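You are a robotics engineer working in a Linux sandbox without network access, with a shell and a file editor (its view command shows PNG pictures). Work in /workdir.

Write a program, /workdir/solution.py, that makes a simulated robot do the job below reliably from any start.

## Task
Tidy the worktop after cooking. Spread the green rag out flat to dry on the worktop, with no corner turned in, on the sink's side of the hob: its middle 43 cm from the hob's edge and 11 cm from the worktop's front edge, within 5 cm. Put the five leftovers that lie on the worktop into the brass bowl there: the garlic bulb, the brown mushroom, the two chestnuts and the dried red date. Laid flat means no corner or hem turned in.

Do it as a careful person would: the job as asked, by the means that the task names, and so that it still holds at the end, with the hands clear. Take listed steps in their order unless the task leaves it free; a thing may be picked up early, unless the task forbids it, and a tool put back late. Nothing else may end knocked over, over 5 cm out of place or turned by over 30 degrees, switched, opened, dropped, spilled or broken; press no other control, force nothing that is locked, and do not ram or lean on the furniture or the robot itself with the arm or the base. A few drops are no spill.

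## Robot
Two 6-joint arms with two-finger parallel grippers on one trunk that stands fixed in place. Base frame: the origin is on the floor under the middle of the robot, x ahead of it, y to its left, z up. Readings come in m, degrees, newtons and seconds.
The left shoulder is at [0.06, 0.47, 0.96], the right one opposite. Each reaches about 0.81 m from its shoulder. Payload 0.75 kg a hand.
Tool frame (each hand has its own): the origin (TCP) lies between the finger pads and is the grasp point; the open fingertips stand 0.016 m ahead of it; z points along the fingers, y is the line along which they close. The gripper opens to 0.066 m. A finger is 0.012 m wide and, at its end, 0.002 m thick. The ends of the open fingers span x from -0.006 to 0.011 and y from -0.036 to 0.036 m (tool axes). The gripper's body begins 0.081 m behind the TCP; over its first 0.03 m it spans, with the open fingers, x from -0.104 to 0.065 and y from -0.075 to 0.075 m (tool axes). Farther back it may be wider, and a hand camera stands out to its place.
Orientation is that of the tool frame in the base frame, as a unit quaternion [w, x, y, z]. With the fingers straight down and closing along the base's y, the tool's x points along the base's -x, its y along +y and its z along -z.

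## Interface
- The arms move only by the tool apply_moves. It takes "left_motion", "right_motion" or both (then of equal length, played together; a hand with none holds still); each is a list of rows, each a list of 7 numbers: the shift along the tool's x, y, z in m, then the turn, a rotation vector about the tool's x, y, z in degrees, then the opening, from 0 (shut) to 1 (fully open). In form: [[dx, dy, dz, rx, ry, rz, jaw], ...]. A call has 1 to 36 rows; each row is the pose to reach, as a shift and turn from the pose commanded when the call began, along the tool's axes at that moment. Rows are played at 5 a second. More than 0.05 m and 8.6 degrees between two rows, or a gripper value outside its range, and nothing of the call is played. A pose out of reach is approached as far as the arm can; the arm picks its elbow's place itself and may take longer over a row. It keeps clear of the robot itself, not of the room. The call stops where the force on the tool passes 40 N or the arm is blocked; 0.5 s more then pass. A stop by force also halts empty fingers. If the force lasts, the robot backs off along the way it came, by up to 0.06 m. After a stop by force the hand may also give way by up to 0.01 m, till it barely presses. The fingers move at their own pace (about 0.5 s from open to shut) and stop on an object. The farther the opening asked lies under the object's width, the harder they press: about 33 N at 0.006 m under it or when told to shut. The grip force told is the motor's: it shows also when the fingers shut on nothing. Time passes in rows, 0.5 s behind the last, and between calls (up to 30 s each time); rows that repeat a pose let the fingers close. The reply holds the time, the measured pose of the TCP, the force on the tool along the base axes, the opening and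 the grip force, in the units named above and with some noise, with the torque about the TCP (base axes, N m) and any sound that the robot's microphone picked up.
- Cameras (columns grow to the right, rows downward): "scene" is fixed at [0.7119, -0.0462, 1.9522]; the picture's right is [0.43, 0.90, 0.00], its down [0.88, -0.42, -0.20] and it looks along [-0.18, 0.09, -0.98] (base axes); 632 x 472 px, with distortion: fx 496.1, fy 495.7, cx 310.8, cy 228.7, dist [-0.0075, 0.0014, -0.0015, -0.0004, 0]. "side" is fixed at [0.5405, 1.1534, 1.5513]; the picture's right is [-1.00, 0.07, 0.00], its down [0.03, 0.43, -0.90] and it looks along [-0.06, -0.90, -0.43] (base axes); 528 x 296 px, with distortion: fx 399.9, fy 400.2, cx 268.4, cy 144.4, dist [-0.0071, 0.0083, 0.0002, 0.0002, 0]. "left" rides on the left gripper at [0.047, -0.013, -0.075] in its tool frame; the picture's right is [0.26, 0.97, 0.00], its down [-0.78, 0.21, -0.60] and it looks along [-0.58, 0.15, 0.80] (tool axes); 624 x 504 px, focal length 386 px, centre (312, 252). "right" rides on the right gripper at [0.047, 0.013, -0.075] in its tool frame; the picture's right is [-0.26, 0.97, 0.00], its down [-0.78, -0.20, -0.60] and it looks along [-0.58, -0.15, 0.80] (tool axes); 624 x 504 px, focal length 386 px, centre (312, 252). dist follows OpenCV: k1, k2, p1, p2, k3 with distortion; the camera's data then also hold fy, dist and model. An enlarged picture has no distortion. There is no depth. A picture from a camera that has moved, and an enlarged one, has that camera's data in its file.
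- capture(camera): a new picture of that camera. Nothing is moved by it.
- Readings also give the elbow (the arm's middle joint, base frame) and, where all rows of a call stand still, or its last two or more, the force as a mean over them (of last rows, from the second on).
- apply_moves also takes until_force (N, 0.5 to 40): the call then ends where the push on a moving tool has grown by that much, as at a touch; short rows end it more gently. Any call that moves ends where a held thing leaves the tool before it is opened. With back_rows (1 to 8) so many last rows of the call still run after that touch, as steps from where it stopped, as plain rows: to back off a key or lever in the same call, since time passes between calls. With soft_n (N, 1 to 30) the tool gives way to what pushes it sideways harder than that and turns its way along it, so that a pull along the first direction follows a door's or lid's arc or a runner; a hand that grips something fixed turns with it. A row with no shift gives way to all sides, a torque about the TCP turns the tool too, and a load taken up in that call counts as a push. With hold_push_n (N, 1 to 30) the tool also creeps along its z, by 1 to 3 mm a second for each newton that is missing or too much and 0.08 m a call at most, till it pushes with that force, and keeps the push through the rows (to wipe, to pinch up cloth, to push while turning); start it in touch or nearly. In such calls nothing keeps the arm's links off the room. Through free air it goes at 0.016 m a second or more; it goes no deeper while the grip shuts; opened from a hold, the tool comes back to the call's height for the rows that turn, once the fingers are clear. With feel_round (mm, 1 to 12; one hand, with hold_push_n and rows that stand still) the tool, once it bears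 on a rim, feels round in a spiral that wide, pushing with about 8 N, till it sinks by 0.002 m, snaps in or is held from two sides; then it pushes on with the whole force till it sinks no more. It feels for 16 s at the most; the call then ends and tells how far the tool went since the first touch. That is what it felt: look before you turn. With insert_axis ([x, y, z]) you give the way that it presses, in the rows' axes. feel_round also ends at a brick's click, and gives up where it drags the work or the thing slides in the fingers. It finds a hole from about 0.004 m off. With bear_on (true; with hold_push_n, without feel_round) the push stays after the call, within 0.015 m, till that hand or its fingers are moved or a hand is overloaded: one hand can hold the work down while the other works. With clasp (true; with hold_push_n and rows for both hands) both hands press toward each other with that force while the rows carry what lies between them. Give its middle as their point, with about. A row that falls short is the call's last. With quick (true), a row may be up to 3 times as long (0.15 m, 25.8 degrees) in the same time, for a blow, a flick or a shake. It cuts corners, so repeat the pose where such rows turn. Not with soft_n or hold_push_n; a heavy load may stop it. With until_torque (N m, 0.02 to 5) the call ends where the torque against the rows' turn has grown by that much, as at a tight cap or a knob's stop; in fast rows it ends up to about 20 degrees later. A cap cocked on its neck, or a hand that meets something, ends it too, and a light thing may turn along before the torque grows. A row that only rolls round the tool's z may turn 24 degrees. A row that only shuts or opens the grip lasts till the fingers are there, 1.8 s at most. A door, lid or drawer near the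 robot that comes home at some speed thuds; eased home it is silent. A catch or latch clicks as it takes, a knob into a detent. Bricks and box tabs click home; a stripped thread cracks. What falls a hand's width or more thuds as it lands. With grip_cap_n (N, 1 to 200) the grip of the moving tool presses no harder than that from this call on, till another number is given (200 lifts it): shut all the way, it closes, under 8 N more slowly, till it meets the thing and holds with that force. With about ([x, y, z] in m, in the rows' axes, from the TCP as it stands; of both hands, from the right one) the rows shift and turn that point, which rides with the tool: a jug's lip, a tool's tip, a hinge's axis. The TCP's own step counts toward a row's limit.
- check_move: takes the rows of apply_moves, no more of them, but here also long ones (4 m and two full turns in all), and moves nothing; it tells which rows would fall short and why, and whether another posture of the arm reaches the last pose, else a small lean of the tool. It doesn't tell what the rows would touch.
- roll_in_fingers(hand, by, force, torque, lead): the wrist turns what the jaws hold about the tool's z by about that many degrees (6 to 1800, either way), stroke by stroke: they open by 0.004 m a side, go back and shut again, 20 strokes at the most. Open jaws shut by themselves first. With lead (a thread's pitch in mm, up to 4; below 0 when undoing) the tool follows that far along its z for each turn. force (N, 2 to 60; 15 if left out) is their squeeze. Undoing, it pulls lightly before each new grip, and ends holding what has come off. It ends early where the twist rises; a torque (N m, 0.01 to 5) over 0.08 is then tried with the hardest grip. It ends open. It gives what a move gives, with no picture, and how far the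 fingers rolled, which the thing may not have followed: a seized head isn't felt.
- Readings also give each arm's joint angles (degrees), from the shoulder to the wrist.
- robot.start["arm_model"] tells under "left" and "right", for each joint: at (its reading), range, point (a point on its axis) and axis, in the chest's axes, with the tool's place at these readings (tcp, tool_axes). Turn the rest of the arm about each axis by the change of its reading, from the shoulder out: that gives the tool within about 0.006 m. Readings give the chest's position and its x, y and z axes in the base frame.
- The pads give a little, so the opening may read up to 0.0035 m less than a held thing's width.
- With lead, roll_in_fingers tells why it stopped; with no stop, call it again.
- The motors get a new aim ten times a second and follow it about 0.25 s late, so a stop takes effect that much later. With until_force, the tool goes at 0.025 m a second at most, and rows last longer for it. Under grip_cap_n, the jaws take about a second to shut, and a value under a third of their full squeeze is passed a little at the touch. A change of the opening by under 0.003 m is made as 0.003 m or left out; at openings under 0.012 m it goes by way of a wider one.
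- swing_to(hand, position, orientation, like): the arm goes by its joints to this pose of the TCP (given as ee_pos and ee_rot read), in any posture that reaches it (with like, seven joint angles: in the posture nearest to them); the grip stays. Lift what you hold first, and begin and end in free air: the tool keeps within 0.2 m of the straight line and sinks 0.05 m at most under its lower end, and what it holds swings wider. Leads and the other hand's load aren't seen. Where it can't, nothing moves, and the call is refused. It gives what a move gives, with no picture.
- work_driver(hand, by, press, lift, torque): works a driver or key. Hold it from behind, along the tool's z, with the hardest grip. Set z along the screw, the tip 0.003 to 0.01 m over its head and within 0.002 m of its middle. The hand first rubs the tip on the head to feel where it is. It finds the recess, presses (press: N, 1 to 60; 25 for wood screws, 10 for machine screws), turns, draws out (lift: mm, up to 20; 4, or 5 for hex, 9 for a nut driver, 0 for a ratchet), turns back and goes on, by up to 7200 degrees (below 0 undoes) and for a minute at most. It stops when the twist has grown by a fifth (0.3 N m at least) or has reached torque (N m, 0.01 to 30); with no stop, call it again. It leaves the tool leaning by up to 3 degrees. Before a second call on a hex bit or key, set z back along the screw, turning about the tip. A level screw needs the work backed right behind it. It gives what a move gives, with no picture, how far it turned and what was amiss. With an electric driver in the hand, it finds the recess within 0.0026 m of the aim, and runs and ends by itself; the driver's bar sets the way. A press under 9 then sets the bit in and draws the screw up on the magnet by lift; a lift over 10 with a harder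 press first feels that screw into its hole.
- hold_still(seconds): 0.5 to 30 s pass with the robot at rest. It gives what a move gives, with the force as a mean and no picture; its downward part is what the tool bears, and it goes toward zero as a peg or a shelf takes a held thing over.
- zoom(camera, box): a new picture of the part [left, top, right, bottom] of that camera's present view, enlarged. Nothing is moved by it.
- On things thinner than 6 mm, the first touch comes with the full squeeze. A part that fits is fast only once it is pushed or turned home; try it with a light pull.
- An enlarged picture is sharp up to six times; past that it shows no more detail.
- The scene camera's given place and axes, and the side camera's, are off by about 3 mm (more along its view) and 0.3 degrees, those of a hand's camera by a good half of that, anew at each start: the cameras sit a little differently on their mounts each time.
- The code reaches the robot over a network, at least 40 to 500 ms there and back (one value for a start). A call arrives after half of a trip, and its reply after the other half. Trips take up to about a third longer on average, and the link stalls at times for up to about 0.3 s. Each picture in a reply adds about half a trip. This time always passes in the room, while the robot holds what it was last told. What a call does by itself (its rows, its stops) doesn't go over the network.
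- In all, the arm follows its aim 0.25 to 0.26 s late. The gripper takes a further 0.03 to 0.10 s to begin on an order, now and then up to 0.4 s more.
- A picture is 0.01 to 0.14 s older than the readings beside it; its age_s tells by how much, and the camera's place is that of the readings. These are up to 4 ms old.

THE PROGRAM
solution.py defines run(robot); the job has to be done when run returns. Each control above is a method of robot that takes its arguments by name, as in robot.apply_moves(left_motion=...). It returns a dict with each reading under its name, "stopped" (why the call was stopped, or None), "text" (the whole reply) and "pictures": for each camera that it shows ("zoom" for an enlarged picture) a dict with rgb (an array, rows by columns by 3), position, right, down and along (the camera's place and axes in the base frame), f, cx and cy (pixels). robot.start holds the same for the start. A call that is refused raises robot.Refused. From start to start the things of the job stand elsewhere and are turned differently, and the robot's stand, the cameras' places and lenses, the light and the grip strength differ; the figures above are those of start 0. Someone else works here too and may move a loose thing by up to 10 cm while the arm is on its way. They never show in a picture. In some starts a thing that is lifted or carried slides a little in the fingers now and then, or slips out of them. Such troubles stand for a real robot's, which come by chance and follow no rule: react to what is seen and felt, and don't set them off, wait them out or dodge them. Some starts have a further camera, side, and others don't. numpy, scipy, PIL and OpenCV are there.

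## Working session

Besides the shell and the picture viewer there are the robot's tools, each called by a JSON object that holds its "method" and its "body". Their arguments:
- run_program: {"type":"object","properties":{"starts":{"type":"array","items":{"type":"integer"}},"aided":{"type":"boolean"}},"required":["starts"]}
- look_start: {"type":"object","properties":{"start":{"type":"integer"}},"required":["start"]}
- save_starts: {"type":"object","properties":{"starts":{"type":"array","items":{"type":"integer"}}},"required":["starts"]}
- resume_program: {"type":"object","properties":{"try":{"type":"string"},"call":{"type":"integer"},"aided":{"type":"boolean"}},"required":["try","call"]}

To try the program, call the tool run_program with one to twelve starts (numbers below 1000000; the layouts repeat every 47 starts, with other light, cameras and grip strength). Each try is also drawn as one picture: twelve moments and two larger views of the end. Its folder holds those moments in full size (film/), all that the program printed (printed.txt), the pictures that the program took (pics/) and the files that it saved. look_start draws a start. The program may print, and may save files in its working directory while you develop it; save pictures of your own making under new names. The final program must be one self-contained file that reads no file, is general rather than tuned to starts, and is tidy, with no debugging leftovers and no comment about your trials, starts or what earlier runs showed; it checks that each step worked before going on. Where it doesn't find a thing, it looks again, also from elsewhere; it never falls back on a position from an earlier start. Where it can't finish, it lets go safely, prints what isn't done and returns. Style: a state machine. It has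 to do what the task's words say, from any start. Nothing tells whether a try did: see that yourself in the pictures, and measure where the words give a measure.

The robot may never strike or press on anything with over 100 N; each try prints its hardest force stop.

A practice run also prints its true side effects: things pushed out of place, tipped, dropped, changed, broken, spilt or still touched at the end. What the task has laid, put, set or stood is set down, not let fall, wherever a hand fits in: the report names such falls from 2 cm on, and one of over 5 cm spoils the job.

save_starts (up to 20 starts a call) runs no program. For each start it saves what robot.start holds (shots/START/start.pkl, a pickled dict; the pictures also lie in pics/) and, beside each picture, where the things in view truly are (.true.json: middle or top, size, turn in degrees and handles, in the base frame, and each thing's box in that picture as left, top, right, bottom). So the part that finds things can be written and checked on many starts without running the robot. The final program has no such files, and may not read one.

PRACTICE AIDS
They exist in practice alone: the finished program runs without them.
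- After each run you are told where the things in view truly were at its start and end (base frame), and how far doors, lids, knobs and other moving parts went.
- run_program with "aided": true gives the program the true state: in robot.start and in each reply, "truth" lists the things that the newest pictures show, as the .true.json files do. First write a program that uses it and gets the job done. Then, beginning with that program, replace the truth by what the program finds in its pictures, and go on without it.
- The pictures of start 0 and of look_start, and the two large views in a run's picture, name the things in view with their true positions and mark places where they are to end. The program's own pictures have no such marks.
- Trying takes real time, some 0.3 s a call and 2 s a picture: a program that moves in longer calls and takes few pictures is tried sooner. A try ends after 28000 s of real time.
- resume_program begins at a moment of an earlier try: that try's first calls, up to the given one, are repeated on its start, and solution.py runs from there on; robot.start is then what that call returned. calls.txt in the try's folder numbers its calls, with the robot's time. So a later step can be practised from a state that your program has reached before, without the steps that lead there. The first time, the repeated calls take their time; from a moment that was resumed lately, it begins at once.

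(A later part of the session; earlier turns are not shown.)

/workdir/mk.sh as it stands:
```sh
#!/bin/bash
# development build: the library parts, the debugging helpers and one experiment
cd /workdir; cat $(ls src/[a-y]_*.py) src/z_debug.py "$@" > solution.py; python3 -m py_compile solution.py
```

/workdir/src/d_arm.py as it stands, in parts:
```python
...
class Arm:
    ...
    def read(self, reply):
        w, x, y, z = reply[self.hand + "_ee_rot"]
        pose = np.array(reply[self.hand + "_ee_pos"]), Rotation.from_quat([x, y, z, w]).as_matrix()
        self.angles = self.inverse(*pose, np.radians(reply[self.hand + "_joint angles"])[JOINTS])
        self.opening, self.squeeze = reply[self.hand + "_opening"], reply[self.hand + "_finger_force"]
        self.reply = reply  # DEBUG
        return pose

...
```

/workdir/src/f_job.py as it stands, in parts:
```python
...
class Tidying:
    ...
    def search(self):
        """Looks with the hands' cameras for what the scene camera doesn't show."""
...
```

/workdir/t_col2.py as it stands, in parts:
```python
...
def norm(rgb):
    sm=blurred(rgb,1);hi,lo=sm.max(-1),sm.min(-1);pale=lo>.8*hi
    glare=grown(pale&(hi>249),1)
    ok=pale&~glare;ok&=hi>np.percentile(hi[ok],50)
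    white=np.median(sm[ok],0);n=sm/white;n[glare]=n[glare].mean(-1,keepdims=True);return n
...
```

View /workdir/runs/035_start2/film.png

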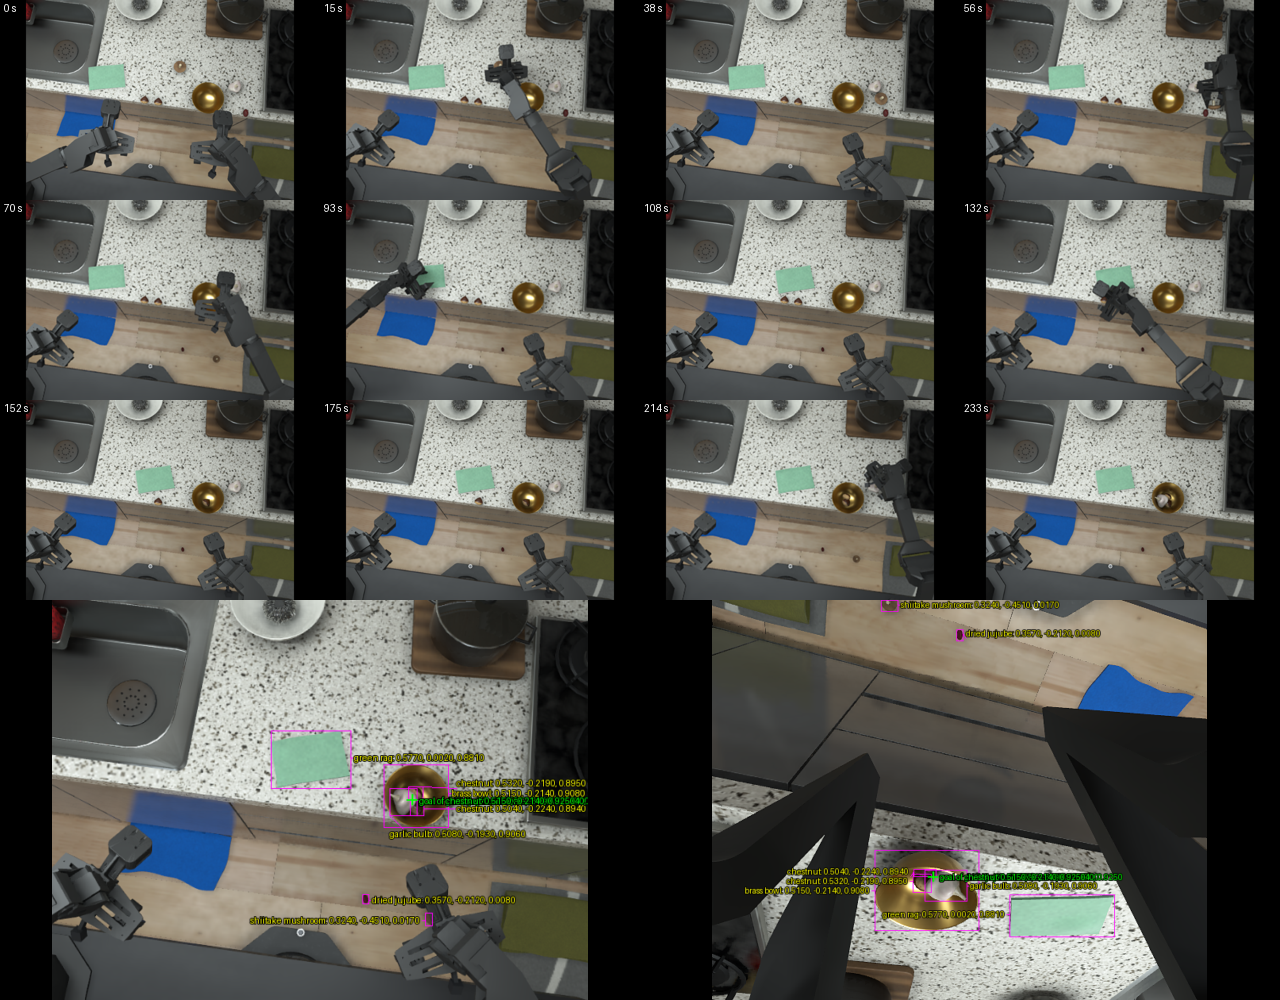

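```bash
cd /workdir && cat > t_settle.py <<'EOF'
import re,glob,sys,numpy as np
R=[]
for f in sorted(sum([glob.glob(f'runs/{p}*/debug.txt') for p in sys.argv[1:]],[])):
    L=[l for l in open(f).read().split('\n') if l.startswith(('move','settle','look','STATE'))]
    st=None;mv=[]
    for l in L:
        if l.startswith('STATE'): st=l.split()[1]
        if l.startswith('look'): mv=[]
        if l.startswith('move'): mv.append(l)
        if l.startswith('settle'):
            g=lambda l,k:np.array([float(x) for x in re.search(k+r' \[(.*?)\]',l)[1].split()])
            R.append((f[5:-10],st,[g(m,'miss mm') for m in mv],[g(m,'ways') for m in mv],g(l,'settle miss')))
for st in('pick','place'):
    r=[x for x in R if x[1]==st];fin=np.array([np.linalg.norm(x[4]) for x in r])
    print(st,len(r),'final',np.percentile(fin,[50,90,97,100]).round(1),'retries',sum(len(x[2])>2 for x in r))
    two=[x for x in r if len(x[2])>2]
    a=np.array([[np.linalg.norm(x[2][1]),np.linalg.norm(x[2][-1])] for x in two])
    if len(a): print(' first',np.percentile(a[:,0],[50,90,100]).round(1),'last',np.percentile(a[:,1],[50,75,90,100]).round(1),'worse',(a[:,1]>a[:,0]).sum())
    for x in r:
        if np.linalg.norm(x[4])>(3.2 if st=='pick' else 5.5): print('  ',x[0],' '.join(str(m) for m in x[2]),' '.join(''.join('+' if w>0 else '-' for w in ww) for ww in x[3]))
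EOF
python3 t_settle.py 011 012 013 016 017 029 030 | cut -c1-200 | head -60
```

```text
pick 309 final [1.3 2.4 3.5 8.4] retries 46
 first [ 3.3  5.3 11.7] last [2.  3.3 4.8 8.5] worse 8
   013_start235 [ 0.2 -1.2  1.6] [ 0.7 -0.5  3.2] [ 0.6 -0.2  5.9] -+-+-- -++--+ -+--++
   013_start236 [-2.   2.6  2.5] [ 2.2 -0.2  3.4] [1.7 1.  4.1] ++---+ -+---+ ++++--
   013_start261 [-0.3 -0.   0.9] [2.2 0.4 8.3] [2.7 0.9 8. ] ++-+-- ++---+ ++++-+
   013_start261 [1.6 0.3 1.9] [ 1.6 -0.8  8. ] [1.7 1.1 8.1] ++-+-- ++---+ ++-++-
   017_start308 [ 0.1 -3.1  6. ] [ 0.5 -1.5  5.6] [ 1.  -2.   5.1] -+-+-- -+---- -++--+
   017_start308 [ 1.  -1.2 -0.7] [-1.5  3.1 -1. ] [-1.   3.1 -1.4] -+++-- ++++-- -+--++
   017_start324 [ 1.1 -0.   0.4] [-0.3 -0.6  3.6] [-0.3 -0.5  3.6] -+++-- -+++-- -+++-+
   017_start324 [0.7 0.3 4.3] [0.1 0.4 3.2] [0.6 0.8 3.2] ++++-- ++++-- ++--++
   029_start307 [-0.3 -1.1  2.6] [ 0.4 -0.9  3.5] [ 0.8 -0.9  3.1] -+-+-- -+-+-+ -+++-+
   029_start307 [-0.1 -0.5  0.8] [-0.2  0.8  2. ] [0.1 0.3 3.8] ++++-- ++++-- ++--+-
   029_start307 [-0.4 -0.2  2.3] [-0.4 -1.3  3.7] [ 1.4 -0.6  3.6] -+-+-- -+-+-- -+---+
   030_start308 [-0.8  2.1  1.9] [1.  0.2 1.8] [0.2 1.2 3.1] -+---+ -+---+ ++-++-
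   030_start350 [-1.9  1.5  2.9] [-1.7  1.   2.4] [-0.8  1.3  4.8] -+-+-- -+-+-- -+-++-
place 291 final [1.4 3.  4.  5.8] retries 2
 first [6.4 6.4 6.4] last [3.2 3.2 3.2 3.2] worse 0
   013_start238 [-1.7  1.6  2.3] [-0.   2.   5.3] +++--+ -++--+
   030_start359 [-0.6  2.1 -4.6] [-1.7  1.8 -5.1] ++++-- --++--
```

```bash
cd /workdir && ./mk.sh
```

```text
(no output)
```

{"method": "run_program", "body": {"starts": [470]}}

```text
start 470: the program ran to its end; ended at 327 s after 147 calls; force stops 0; side effects: garlic bulb was let fall 3 cm into its place; picture: runs/036_start470/film.png
truly, at the start (base frame, m): green rag middle [0.56, 0.299, 0.881], its own corners [[0.495, 0.359, 0.881], [0.528, 0.216, 0.881], [0.625, 0.24, 0.881], [0.591, 0.381, 0.881]], 100% lying open; worktop top [0.64, -0.1, 0.88], turned -90.0 degrees; dried jujube middle [0.485, -0.275, 0.888], turned -90.0 degrees; brass bowl middle [0.515, -0.114, 0.908], turned -90.0 degrees; garlic bulb middle [0.597, -0.22, 0.898], turned -6.0 degrees; shiitake mushroom middle [0.566, 0.041, 0.897], turned -33.0 degrees; chestnut middle [0.485, 0.075, 0.89], turned -90.0 degrees; chestnut middle [0.485, 0.13, 0.89], turned -90.0 degrees
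truly, at the end (base frame, m): green rag middle [0.583, 0.089, 0.881], its own corners [[0.532, 0.162, 0.881], [0.534, 0.014, 0.881], [0.633, 0.017, 0.881], [0.629, 0.164, 0.881]], 100% lying open; worktop top [0.64, -0.1, 0.88], turned -90.0 degrees; brass bowl middle [0.579, -0.102, 0.908], turned -90.0 degrees; garlic bulb middle [0.573, -0.121, 0.912], turned 14.0 degrees; shiitake mushroom middle [0.578, -0.08, 0.917], turned 18.0 degrees; chestnut middle [0.561, -0.102, 0.894], turned -92.0 degrees; chestnut middle [0.598, -0.109, 0.894], turned -59.0 degrees
truly, parts that move: top kitchen drawer slides from 0 (shut) to 400 (open) mm: 0 at the start, 0 to 0 on the way, 0 at the end; tap lever turns from 0 (shut) to 55 (open) degrees: 0 at the start, 0 to 0 on the way, 0 at the end
Stopped in carry: stopped in row 7 (right hand): the held thing left the tool; the commanded pose is now the measured one
The rag is laid out and the leftovers are in the bowl.
```

```bash
cd /workdir && ls && wc -l src/* && cat mk.sh show.sh
```

```text
__pycache__
exp
geo.py
kin.py
lib.py
mk.sh
montage.py
pics
reg.py
runs
shots
show.sh
solution.py
src
start0
t_bowl.py
t_bowl2.py
t_col.py
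t_col2.py
t_fr.py
t_fr2.py
t_fr3.py
t_fr4.py
t_grip.py
t_h.py
t_margin.py
t_mos.py
t_moved.py
t_pink.py
t_plan.py
t_reg.py
t_reg2.py
t_rel.py
t_see.py
t_settle.py
t_shape.py
t_slide.py
t_stress.py
t_tips.py
t_w.py
t_wb.py
v
  190 src/a_geometry.py
  290 src/b_sight.py
   79 src/c_speckles.py
  232 src/d_arm.py
  333 src/e_plan.py
  260 src/f_job.py
   50 src/z_debug.py
 1434 total
#!/bin/bash
# development build: the library parts, the debugging helpers and one experiment
cd /workdir; cat $(ls src/[a-y]_*.py) src/z_debug.py "$@" > solution.py; python3 -m py_compile solution.py
#!/bin/bash
grep -v '^   locate\|^move\|^  \[\|^STATE\|^still\|^look\|^rag corner' runs/$1/debug.txt | cut -c1-${2:-230} | head -${3:-70}
```

```bash
cd /workdir && ./show.sh 036_start470 200 120
```

```text
SURVEY 0 rag (array([0.088, 0.64 ]), array([0.101, 0.15 ], dtype=float32)) bowl [ 0.514 -0.11 ] [('date', 0.483, -0.27), ('mushroom', 0.566, 0.045), ('chestnut', 0.484, 0.135), ('chestnut', 0.483, 0.0
PLAN mushroom right worktop at [0.566 0.045 0.897] yaw 34 tilt 48 width 0.052 open 0.066 cost 5.9 14.8 release [ 0.52  -0.221  0.898] tilt 48.0
settle miss [-0.9  0.5  0.6]
grip right 0.0 t 30.0 jaw 0.0468 6.3
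settle miss [ 0.6 -0.2  1.1]
grip right 0.059800000000000006 t 41.4 jaw 0.0597 0.1
SURVEY 1 rag (array([0.088, 0.64 ]), array([0.101, 0.15 ], dtype=float32)) bowl [ 0.578 -0.098] [('date', 0.484, -0.27), ('mushroom', 0.52, -0.224), ('chestnut', 0.484, 0.135), ('chestnut', 0.483, 0.0
PLAN slide left [0.561 0.276 0.902] [0.576 0.067 0.902] tilt 36.0
press miss [ 3.7 -0.2 -4.1]
slide miss [ 4.5  0.3 -2. ]
SURVEY 2 rag (array([0.11 , 0.429]), array([0.101, 0.149], dtype=float32)) bowl [ 0.578 -0.098] [('date', 0.484, -0.27), ('mushroom', 0.52, -0.224), ('chestnut', 0.484, 0.135), ('chestnut', 0.483, 0.0
  options date [None, ('r', True, 1.7, 6.1)]
  options chestnut [('l', True, 1.1, 63.2), ('r', True, 28.9, 33.6), ('l', False, 1.9, 10.4), ('r', False, 29.0, 38.2)]
  options chestnut [('l', True, 1.3, 63.1), ('r', True, 2.6, 7.0)]
PLAN date right bowl at [ 0.487 -0.27   0.896] yaw 7 tilt 0 width 0.022 open 0.045 cost 1.7 6.1 release [ 0.596 -0.085  0.913] tilt 32.0
settle miss [ 0.5 -0.9  0. ]
grip right 0.0 t 94.8 jaw 0.0193 6.4
settle miss [-0.8 -0.3 -1.3]
grip right 0.032299999999999995 t 106.6 jaw 0.0325 0.0
SURVEY 3 rag (array([0.11 , 0.429]), array([0.101, 0.149], dtype=float32)) bowl [ 0.578 -0.098] [('mushroom', 0.52, -0.224), ('chestnut', 0.484, 0.135), ('chestnut', 0.483, 0.08), ('garlic', 0.594, -0
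  options chestnut [('l', True, 1.1, 63.2), ('r', True, 29.0, 32.9), ('l', False, 1.9, 10.3), ('r', False, 29.1, 37.3)]
  options chestnut [('l', True, 1.3, 62.8), ('r', True, 2.6, 6.2)]
PLAN chestnut right bowl at [0.483 0.081 0.898] yaw 52 tilt 44 width 0.03 open 0.054 cost 2.6 6.2 release [ 0.579 -0.096  0.924] tilt 32.0
settle miss [-0.1  0.2  0.6]
grip right 0.0 t 133.7 jaw 0.0282 8.5
settle miss [ 0.7 -0.2 -1.6]
grip right 0.0412 t 145.7 jaw 0.0413 0.0
SURVEY 4 rag (array([0.11 , 0.429]), array([0.102, 0.149], dtype=float32)) bowl [ 0.578 -0.098] [('mushroom', 0.52, -0.224), ('chestnut', 0.484, 0.135), ('garlic', 0.594, -0.217)] in: []
  options chestnut [('l', True, 1.1, 63.3), ('r', True, 5.5, 9.4), ('l', False, 1.9, 10.3), ('r', False, 5.5, 15.1)]
PLAN chestnut right bowl at [0.483 0.135 0.897] yaw 55 tilt 54 width 0.031 open 0.054 cost 5.5 9.4 release [ 0.579 -0.096  0.924] tilt 32.0
settle miss [-1.5  0.7 -0.3]
grip right 0.0 t 172.3 jaw 0.0282 8.0
STOPPED stopped in row 7 (right hand): the held thing left the tool; the commanded pose is now the measured one | TEXT t: 175.8 ; left_ee_pos: [0.2424, 0.2443, 1.0846] ; left_ee_rot: [-0.013, 0.248, 0
grip right 0.012 t 177.6 jaw 0.012 0.0
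SURVEY 5 rag (array([0.11 , 0.429]), array([0.102, 0.149], dtype=float32)) bowl [ 0.578 -0.098] [('mushroom', 0.52, -0.224), ('chestnut', 0.528, 0.092), ('garlic', 0.594, -0.217)] in: []
  options chestnut [('l', True, 3.5, 66.6), ('r', True, 10.2, 13.8), ('l', False, 4.4, 12.0), ('r', False, 10.2, 19.3)]
PLAN chestnut left worktop at [0.522 0.092 0.901] yaw -3 tilt 28 width 0.033 open 0.057 cost 4.4 12.0 release [0.508 0.014 0.902] tilt 28.0
settle miss [ 0.4 -0.7 -1. ]
grip left 0.0 t 204.8 jaw 0.0323 6.6
settle miss [0.6 0.1 0.4]
grip left 0.04530000000000001 t 214.4 jaw 0.0451 0.1
SURVEY 6 rag (array([0.11 , 0.429]), array([0.101, 0.15 ], dtype=float32)) bowl [ 0.578 -0.098] [('mushroom', 0.52, -0.224), ('chestnut', 0.513, 0.011), ('garlic', 0.594, -0.217)] in: []
  options chestnut [('l', True, 1.9, 67.3), ('r', True, 2.0, 5.6)]
PLAN chestnut right bowl at [0.515 0.011 0.898] yaw 35 tilt 36 width 0.031 open 0.054 cost 2.0 5.6 release [ 0.58  -0.097  0.925] tilt 32.0
settle miss [-0.2  0.3  0.4]
grip right 0.0 t 237.1 jaw 0.03 7.2
settle miss [-1.2 -0.3 -1.6]
grip right 0.043 t 247.9 jaw 0.043 0.0
SURVEY 7 rag (array([0.11 , 0.429]), array([0.101, 0.15 ], dtype=float32)) bowl [ 0.578 -0.098] [('mushroom', 0.52, -0.224), ('garlic', 0.594, -0.217)] in: []
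  options mushroom [None, ('r', True, 0.8, 7.6), None, ('r', False, 0.9, 8.8)]
PLAN mushroom right bowl at [ 0.523 -0.222  0.896] yaw 22 tilt 0 width 0.052 open 0.066 cost 0.8 7.6 release [ 0.594 -0.086  0.933] tilt 40.0
settle miss [-1.2 -0.1 -0.1]
grip right 0.0 t 273.0 jaw 0.0473 6.4
settle miss [-0.7  1.1 -1.3]
grip right 0.060300000000000006 t 283.6 jaw 0.0601 0.1
SURVEY 8 rag (array([0.11 , 0.429]), array([0.101, 0.15 ], dtype=float32)) bowl [ 0.578 -0.098] [('garlic', 0.594, -0.217)] in: ['mushroom']
  options garlic [None, ('r', True, 1.0, 5.9)]
PLAN garlic right bowl at [ 0.598 -0.216  0.899] yaw 43 tilt 24 width 0.05 open 0.066 cost 1.0 5.9 release [ 0.576 -0.105  0.938] tilt 32.0
settle miss [-1.6  1.3 -0.2]
grip right 0.0 t 307.4 jaw 0.048 6.5
settle miss [-0.5 -0.   2.6]
grip right 0.061 t 317.8 jaw 0.0611 0.0
SURVEY 9 rag (array([0.111, 0.429]), array([0.101, 0.15 ], dtype=float32)) bowl [ 0.578 -0.098] [] in: ['mushroom', 'garlic']
```

```bash
cd /workdir && ls runs/036_start470 runs/036_start470/film | head -60; ls runs | tail -5
```

```text
runs/036_start470:
calls.txt
debug.txt
film
film.png
log.pkl
pics
printed.txt
solution.py
survey00.jpg
survey01.jpg
survey02.jpg
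survey03.jpg
survey04.jpg
survey05.jpg
survey06.jpg
survey07.jpg
survey08.jpg
survey09.jpg

runs/036_start470/film:
00_0s.png
01_22s.png
02_48s.png
03_68s.png
04_91s.png
05_114s.png
06_142s.png
07_172s.png
08_208s.png
09_248s.png
10_290s.png
11_327s.png
030_start371
030_start372
034_start5
035_start2
036_start470
```

```bash
cd /workdir && cat src/a_geometry.py src/b_sight.py
```

```text
"""Tidies the worktop: lays the rag out at its place, then puts the leftovers into the bowl."""
from collections import Counter
from dataclasses import dataclass, replace

import cv2
import numpy as np
from scipy.optimize import least_squares
from scipy.spatial.transform import Rotation

HANDS = ("left", "right")
UP = np.array([0.0, 0.0, 1.0])
TOP = 0.88                  # height of the worktop


# ---------------------------------------------------------------- geometry

def rotation(vector):
    return Rotation.from_rotvec(vector).as_matrix()


def rotation_vector(matrix):
    return Rotation.from_matrix(matrix).as_rotvec()


def heading(degrees):
    return np.stack([np.cos(np.radians(degrees)), np.sin(np.radians(degrees))], axis=-1)


def bearing(way):
    return np.degrees(np.arctan2(way[..., 1], way[..., 0]))


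def length(vectors):
    return np.linalg.norm(vectors, axis=-1)


def combinations(*choices):
    return [grid.ravel() for grid in np.meshgrid(*choices, indexing="ij")]


def tool_axes(yaw, tilt):
    """Fingers closing level, their tips leaning by tilt from straight down toward yaw."""
    yaw, tilt = np.radians(np.broadcast_arrays(yaw, tilt))
    y = np.stack([-np.sin(yaw), np.cos(yaw), 0 * yaw], axis=-1)
    z = np.stack([np.sin(tilt) * np.cos(yaw), np.sin(tilt) * np.sin(yaw), -np.cos(tilt)], axis=-1)
    return np.stack([np.cross(y, z), y, z], axis=-1)


def between(start, goal, parts):
    """Places and axes at these parts of the way from one pose to another."""
    turn = rotation_vector(goal[1] @ start[1].T)
    return start[0] + np.outer(parts, goal[0] - start[0]), rotation(np.outer(parts, turn)) @ start[1]


def raised(pose, height):
    return pose[0] + height * UP, pose[1]


def above(xy, height):
    """The points that lie this high over places of the worktop."""
    return np.concatenate([xy, np.broadcast_to(TOP + np.asarray(height), np.shape(xy)[:-1])[..., None]], axis=-1)


def circle(centre, radius, count=36):
    return centre + radius * heading(np.arange(count) * 360 / count)


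def hull(points):
    return cv2.convexHull(np.asarray(points, np.float32))[:, 0].astype(float)


def centroid(outline):
    moments = cv2.moments(np.float32(1000 * outline))
    return np.array([moments["m10"], moments["m01"]]) / moments["m00"] / 1000


def box(outline):
    """The corners of the smallest rectangle round an outline."""
    return cv2.boxPoints(cv2.minAreaRect(np.float32(1000 * outline))) / 1000.0


def sides(outline):
    """The short and the long side of that rectangle, as vectors."""
    return sorted(np.diff(box(outline)[:3], axis=0), key=length)


def traced(outline, count):
    """Evenly spaced points round an outline."""
    loop = np.vstack([outline, outline[:1]])
    way = np.r_[0, np.cumsum(np.linalg.norm(np.diff(loop, axis=0), axis=1))]
    return np.stack([np.interp(np.arange(count) * way[-1] / count, way, part) for part in loop.T], axis=1)


def camera_axes(picture):
    return np.stack([picture["right"], picture["down"], picture["along"]], axis=1)


def moved_camera(picture, position, axes):
    return dict(picture, position=position, right=axes[:, 0], down=axes[:, 1], along=axes[:, 2])


def project(picture, points):
    """The pixels at which a picture shows points of the base frame."""
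    local = (np.asarray(points, float) - picture["position"]) @ camera_axes(picture)
    depth = np.maximum(local[..., 2], 1e-3)
    x, y = local[..., 0] / depth, local[..., 1] / depth
    if picture.get("dist") is not None:
        k1, k2, p1, p2, k3 = picture["dist"]
        r = x * x + y * y
        gain = 1 + r * (k1 + r * (k2 + r * k3))
        x, y = (x * gain + 2 * p1 * x * y + p2 * (r + 2 * x * x),
                y * gain + 2 * p2 * x * y + p1 * (r + 2 * y * y))
    return np.stack([picture["cx"] + picture["f"] * x,
                     picture["cy"] + picture.get("fy", picture["f"]) * y], axis=-1)


class Sheet:
    """A level grid over the worktop; rows run along x, columns along y."""

    def __init__(self, low, high, cell=0.001):
        self.low, self.cell = np.array(low, float), cell
        counts = np.round((np.array(high) - self.low) / cell).astype(int)
        self.xy = self.place(np.moveaxis(np.indices(counts), 0, -1))
        self.points = np.dstack([self.xy, np.full(counts, TOP)])

    def place(self, index):
        return self.low + self.cell * np.asarray(index, float)

    def index(self, xy):
        return np.round((np.asarray(xy) - self.low) / self.cell).astype(int)

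    def read(self, grid, xy):
        """The values of a grid at these places; its rim stands for what lies beyond."""
        index = self.index(xy)
        return grid[index[..., 0].clip(0, grid.shape[0] - 1), index[..., 1].clip(0, grid.shape[1] - 1)]

    def filled(self, outline):
        mask = np.zeros(self.xy.shape[:2], np.uint8)
        return cv2.fillConvexPoly(mask, self.index(outline)[:, ::-1].astype(np.int32), 1) > 0

    def distances(self, xy):
        return np.hypot(self.xy[..., 0] - xy[0], self.xy[..., 1] - xy[1])

    def view(self, picture, image):
        """An image of the picture's seen from straight above, where it is valid, and the pixels used."""
        pixels = project(picture, self.points).astype(np.float32)
        seen = np.all((pixels > 1) & (pixels < np.array(image.shape[1::-1]) - 2), axis=-1)
        return cv2.remap(image, pixels, None, cv2.INTER_LINEAR), seen, pixels


def disc(radius):
    return cv2.getStructuringElement(cv2.MORPH_ELLIPSE, (2 * radius + 1, 2 * radius + 1))


def opened(mask, radius):
    return cv2.morphologyEx(mask.astype(np.uint8), cv2.MORPH_OPEN, disc(radius)) > 0


def closed(mask, radius):
    return cv2.morphologyEx(mask.astype(np.uint8), cv2.MORPH_CLOSE, disc(radius)) > 0


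def grown(mask, radius):
    return cv2.dilate(mask.astype(np.uint8), disc(radius)) > 0


def depths(mask):
    """How many cells deep each cell lies in a mask."""
    return cv2.distanceTransform(mask.astype(np.uint8), cv2.DIST_L2, cv2.DIST_MASK_PRECISE)


def largest(mask):
    count, labels, stats, _ = cv2.connectedComponentsWithStats(mask.astype(np.uint8))
    return labels == 1 + np.argmax(stats[1:, cv2.CC_STAT_AREA]) if count > 1 else mask


def best_match(mask, pattern):
    """The cell at which a pattern of weights gathers most of a mask, and how much."""
    score = cv2.filter2D(mask.astype(np.float32), -1, pattern.astype(np.float32), borderType=cv2.BORDER_CONSTANT)
    plateau = largest(score > score.max() - 0.03)
    return np.argwhere(plateau).mean(axis=0), score.max()


def blurred(image, sigma):
    return cv2.GaussianBlur(np.asarray(image, np.float32), (0, 0), sigma)


def gray(picture):
    return cv2.cvtColor(picture["rgb"], cv2.COLOR_RGB2GRAY)


# ---------------------------------------------------------------- what lies where

@dataclass(frozen=True)
class Kind:
    """What a sort of thing is like; radii and heights in metres."""
    name: str
    colour: str
    inner: float            # radius of a disc that fits into its outline
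    outer: float            # radius of one that holds it
    waist: float            # height at which it is widest
    height: float
    count: int = 1


RAG = Kind("rag", "green", 0.05, 0.09, 0.002, 0.004)
BOWL = Kind("bowl", "brass", 0.062, 0.062, 0.056, 0.056)
DATE = Kind("date", "red", 0.009, 0.018, 0.008, 0.017)
MUSHROOM = Kind("mushroom", "brown", 0.022, 0.028, 0.012, 0.015)
CHESTNUT = Kind("chestnut", "maroon", 0.013, 0.021, 0.009, 0.019, count=2)
GARLIC = Kind("garlic", "pink", 0.020, 0.030, 0.017, 0.040)
LEFTOVERS = (DATE, MUSHROOM, CHESTNUT, GARLIC)

RAG_FROM_HOB, RAG_FROM_FRONT = 0.43, 0.11
RAG_SIZE = (0.1, 0.147)
HOB_RIM, HOB_HEIGHT = 0.015, 0.018                      # of the frame round the hob's glass
STEM_RADIUS, STEM_TOP = 0.006, 0.034                    # of the mushroom, lying on its cap
BOWL_INSIDE = ([0.026, 0.038, 0.048, 0.054, 0.059], [0.006, 0.012, 0.024, 0.037, 0.056])   # radii, heights
HEAP_TOP = 0.024                                        # of small things in the bowl


@dataclass(eq=False)
class Thing:
    kind: Kind
    outline: np.ndarray
    base: float = 0.0       # height of what it rests on
    stem: np.ndarray = None

    @property
    def centre(self):
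        return centroid(self.outline)

    def lies_like(self, other):
        return self.kind is other.kind and length(self.centre - other.centre) < 0.008

    def moved(self, centre, turn=0.0):
        def carried(points):
            return centre + (points - self.centre) @ heading([turn, turn + 90])

        return Thing(self.kind, carried(self.outline), stem=None if self.stem is None else carried(self.stem))

    def ring(self, beyond):
        """Points round its waist, this far beyond its outline."""
        rays = traced(self.outline, 60) - self.centre
        return above(self.centre + rays * (1 + beyond / length(rays))[:, None], self.base + self.kind.waist)

    def underside(self):
        """Points on its lower half, taken as rounded."""
        rings = [(1.0, 1.0, 16), (0.9, 0.55, 16), (0.7, 0.25, 12), (0.35, 0.03, 6)]
        return np.vstack([above(self.centre + share * (traced(self.outline, count) - self.centre),
                                self.base + rise * self.kind.waist) for share, rise, count in rings])


class NotSeen(Exception):
    """Something that the job needs isn't in the pictures."""


def balanced(picture):
    """A picture's colours as shares of the worktop's white, with burnt-out channels made up."""
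    smooth = blurred(picture["rgb"], 0.8)
    limit = 0.98 * np.percentile(smooth[::2, ::2], 99.9, axis=(0, 1))
    view, seen, _ = Sheet((0.52, -0.4), (0.8, 0.4), 0.002).view(picture, smooth)
    greenish = view @ [-0.59, 1, -0.59] > 0
    pale = view[seen & (view.min(axis=-1) > 0.68 * view.max(axis=-1)) & np.all(view < limit, axis=-1) & ~greenish]
    if len(pale) < 50:
        raise NotSeen("the worktop")
    white = np.median(pale[pale[:, 1] >= np.median(pale[:, 1])], axis=0)
    shares = smooth / white
    return np.where(smooth > limit, shares.max(axis=-1, keepdims=True), shares)


def mosaic(sheet, pictures):
    """Balanced pictures from one place, seen from straight above; the sharpest prevails."""
    total, weights = 0.0, 1e-9
    for picture in pictures:
        view, seen, _ = sheet.view(picture, balanced(picture))
        weight = np.float32(picture["f"] / 500) ** 6 * seen[..., None]
        total, weights = total + weight * view, weights + weight
    return np.float32(total / weights)


def colour_masks(image, scale=1):
    """Where a balanced image, with about scale pixels to a millimetre, shows each colour of the job."""
    hue, saturation, value = cv2.split(cv2.cvtColor(image, cv2.COLOR_RGB2HSV))
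    hue = (hue + 60) % 360 - 60
    pale = (saturation < 0.14) & (value > 0.35)
    # This mix of channels is blind to the speckles and to shadows, which are brownish.
    pinkness = blurred(image @ [1.0, -1.6, 0.6] / np.maximum(value, 0.2), 1)
    coded = np.uint8(128 + np.clip(1000 * pinkness * pale, -100, 100))[::scale, ::scale]
    around = cv2.resize(cv2.medianBlur(coded, 121), pale.shape[::-1]) / 1000 - 0.128

    def tint(first, last, least, most=1.0):
        return (first <= hue) & (hue < last) & (least <= saturation) & (saturation <= most) & (value > 0.12)

    return {"green": tint(115, 195, 0.1, 0.45) & (value > 0.45),
            "brass": tint(28, 56, 0.48),
            "red": tint(-20, 5, 0.28),
            "maroon": tint(5, 21, 0.22),
            "brown": tint(21, 32, 0.22, 0.5),
            "warm": tint(-20, 45, 0.2),
            "redder than brass": (hue < 34) & (saturation > 0.2),
            "pink": pale & (pinkness - around > 0.022) & (-40 < hue) & (hue < 50),
            "pale": pale,
            "plain": pale & (value > 0.6),
            "cream": (saturation < 0.25) & (value > 0.75),
            "dark": (0 < value) & (value < 0.35)}


class Worktop:
    """The corner between the worktop's front edge and the hob's edge, with the ways from it."""

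    def __init__(self, picture):
        sheet = Sheet((0.33, -0.7), (0.85, 0.7), 0.002)
        image = mosaic(sheet, [picture])
        self.find_front(sheet, image)
        self.find_hob(sheet, colour_masks(image))

    def find_front(self, sheet, image):
        """The straight line along which the floor gives way to something white."""
        whiteness = np.minimum(image.min(axis=-1), 1)
        rise = np.clip(np.roll(whiteness, -1, axis=0) - np.roll(whiteness, 1, axis=0), -0.5, 0.5)
        rise *= ~grown(whiteness == 0, 3)
        offsets, lengths, turns = np.arange(0.37, 0.65, 0.001), np.arange(-0.45, 0.45, 0.004), np.arange(-15, 15, 0.1)
        scores = np.array([sheet.read(rise, np.c_[offsets, 0 * offsets][:, None] + np.outer(lengths, heading(90 + turn))).mean(axis=1)
                           for turn in turns])
        turn, offset = np.unravel_index(np.argmax(blurred(scores, 1)), scores.shape)
        if scores.max() < 0.06:
            raise NotSeen("the worktop's front edge")
        self.corner = np.array([offsets[offset], 0.0])
        self.inward, self.along = heading(turns[turn]), heading(90 + turns[turn])

    def find_hob(self, sheet, masks):
        """Seen from the bare stretch, the hob is the nearest band of dark glass."""
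        lengths = np.arange(-0.7, 0.7, 0.002)
        strip = self.place(np.arange(0.07, 0.2, 0.004)[:, None], lengths[None, :])
        glass, bare = (opened(sheet.read(masks[colour], strip).mean(axis=0, keepdims=True) > 0.7, 6)[0]
                       for colour in ("dark", "plain"))
        if not (glass.any() and bare.any()):
            raise NotSeen("the hob")
        middle = np.median(lengths[bare])
        edge = min(lengths[glass], key=lambda length: abs(length - middle))
        self.corner += self.along * edge
        self.along *= np.sign(middle - edge)
        self.corner += self.along * HOB_RIM

    def measured(self, xy):
        """How far places lie behind the front edge and from the hob."""
        return (xy - self.corner) @ np.array([self.inward, self.along]).T

    def place(self, depth, length):
        return self.corner + np.multiply.outer(depth, self.inward) + np.multiply.outer(length, self.along)

    def area(self, depths, lengths):
        return np.array([self.place(depth, length) for depth in depths for length in lengths])


class Scene:
    """The things that pictures taken from one place show on the worktop."""

    def __init__(self, worktop, sheet, pictures):
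        self.worktop, self.sheet, self.eye = worktop, sheet, pictures[0]["position"]
        self.masks = colour_masks(mosaic(sheet, pictures))
        self.on_top = worktop.measured(sheet.xy)[..., 0] > 0
        self.bowl, bowl_mask = self.find_bowl()
        self.rag, rag_mask = self.find_rag()
        self.bare = largest(opened(closed(self.masks["plain"], 5) | grown(rag_mask | bowl_mask, 10), 10)) & self.on_top
        zone = self.sheet.filled(hull(sheet.xy[self.bare])) & (depths(~self.bare) < 40)
        self.loose = self.find_leftovers(LEFTOVERS, grown(zone, 12) & ~grown(bowl_mask, 1), 0.0)
        # In the bowl the small things form a heap, on which the big ones rest.
        heap = opened(closed(opened(self.masks["redder than brass"] & (depths(bowl_mask) > 20), 1), 3), 4)
        self.heap = self.true_places(sheet.xy[heap], HEAP_TOP)
        self.gathered = self.find_leftovers((MUSHROOM, GARLIC), depths(bowl_mask) > 4, 0.75 * HEAP_TOP)
        for thing in self.loose:
            self.bare |= grown(sheet.filled(thing.outline), 12) & self.on_top

    @property
    def things(self):
        """All that stands on the worktop itself."""
        return [thing for thing in (self.bowl, self.rag, *self.loose) if thing is not None]

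    def adopt(self, thing):
        """Takes in a thing that was seen from elsewhere, and tells whether it is new."""
        if any(other.kind is not RAG and length(other.centre - thing.centre) < other.kind.outer
               or other.kind is thing.kind and thing.kind.count == 1 for other in self.things):
            return False
        if thing.kind is BOWL:
            self.bowl = thing
        elif thing.kind is RAG:
            self.rag = thing
        else:
            self.loose.append(thing)
        return True

    def true_places(self, xy, height):
        """Where points this high are, that seem to lie at these places of the worktop."""
        return xy + (self.eye[:2] - xy) * height / (self.eye[2] - TOP)

    def find_bowl(self):
        radius = BOWL.outer / (1 - BOWL.height / (self.eye[2] - TOP)) / self.sheet.cell
        reach = np.arange(-int(radius) - 6, int(radius) + 7)
        beyond = np.hypot(*np.meshgrid(reach, reach)) - radius
        inside, outside = (-6 < beyond) & (beyond < 0), (0 <= beyond) & (beyond < 5)
        index, score = best_match(self.masks["brass"], inside / inside.sum() - outside / outside.sum())
        if score < 0.35:
            return None, np.zeros_like(self.on_top)
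        seen_at = self.sheet.place(index)
        bowl = Thing(BOWL, circle(self.true_places(seen_at, BOWL.height), BOWL.outer))
        return bowl, self.sheet.distances(seen_at) < radius * self.sheet.cell + 0.001

    def find_rag(self):
        mask = largest(opened(self.masks["green"], 3))
        if mask.sum() < 3000:
            return None, mask
        return Thing(RAG, self.true_places(hull(self.sheet.xy[mask]), RAG.height)), mask

    def find_leftovers(self, kinds, zone, base):
        things, warm = [], opened(closed(self.masks["warm"] & self.on_top, 2), 3)
        for kind in kinds:
            # A wooden floor has the mushroom's colour.
            own = self.masks[kind.colour] & (self.on_top | (kind is not MUSHROOM or base > 0))
            for _ in range(kind.count):
                pattern = disc(round(kind.inner / self.sheet.cell))
                index, share = best_match(own & zone, pattern / pattern.sum())
                if share < 0.4:
                    break
                near = self.sheet.distances(self.sheet.place(index)) < kind.outer + 0.003
                body = largest(opened(closed((own | warm & (kind is CHESTNUT)) & near & zone, 3), 3))
                if body.sum() < 0.5 * pattern.sum():
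                    break
                outline = hull(self.sheet.xy[grown(body, 1)])
                if length(sides(outline)[0]) < 1.4 * kind.inner:
                    break
                things.append(Thing(kind, self.true_places(outline, base + kind.waist), base))
                footprint = self.sheet.filled(outline)
                zone = zone & ~footprint
                if kind is MUSHROOM:
                    things[-1].stem = self.find_stem(things[-1], footprint)
        return things

    def find_stem(self, mushroom, cap):
        """Where the stem stands, if it points up."""
        end = largest(opened(self.masks["cream"] & (depths(cap) > 4), 2))
        if end.sum() < 20:
            return None
        top = self.true_places(self.sheet.xy[end].mean(axis=0), mushroom.base + STEM_TOP)
        return (top + mushroom.centre) / 2 if np.linalg.norm(top - mushroom.centre) < 0.008 else None


def lies_flat(rag):
    """Whether the rag has its full size and fills the corners of the rectangle round it."""
    gaps = length(box(rag.outline)[:, None] - traced(rag.outline, 300)).min(axis=1)
    DEBUG("rag corner gaps", (gaps * 1000).round(1), length(np.array(sides(rag.outline))).round(3))
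    return gaps.max() < 0.011 and np.all(length(np.array(sides(rag.outline))) > np.subtract(RAG_SIZE, 0.01))


def fingers_in(masks):
    return grown(opened(masks["dark"], 8), 4)


def in_full_view(thing, picture):
    """Whether neither the rim of a hand's picture nor the fingers cut off a part of a thing."""
    free = np.pad(~fingers_in(colour_masks(np.float32(balanced(picture)), 3))[1:-1, 1:-1], 1)
    columns, rows = np.clip(project(picture, thing.ring(0.004)), 0, np.array(free.shape[::-1]) - 1).astype(int).T
    return free[rows, columns].mean() > 0.9


def still_there(thing, picture, load=None):
    """Whether a picture shows a thing just inside its outline, where neither the fingers nor their load hide it."""
    masks = colour_masks(np.float32(balanced(picture)), 3)
    own = masks[thing.kind.colour]
    if thing.kind not in (RAG, GARLIC):
        own = own | ~masks["pale"] & ~masks["dark"]
    hidden = fingers_in(masks)
    if load is not None:
        hidden |= cv2.fillConvexPoly(np.zeros(own.shape, np.uint8), np.int32(hull(project(picture, load))), 1) > 0
    pixels = project(picture, thing.ring(-0.009 if thing.kind is GARLIC else -0.005)).round().astype(int)
    columns, rows = pixels[np.all((pixels >= 0) & (pixels < own.shape[::-1]), axis=1)].T
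    absent = (~closed(own, 6) & ~hidden)[rows, columns]
    DEBUG("still there", thing.kind.name, len(rows), "hidden", hidden[rows, columns].sum(), "absent", absent.sum())
    return absent.sum() <= 0.3 * len(rows)
```

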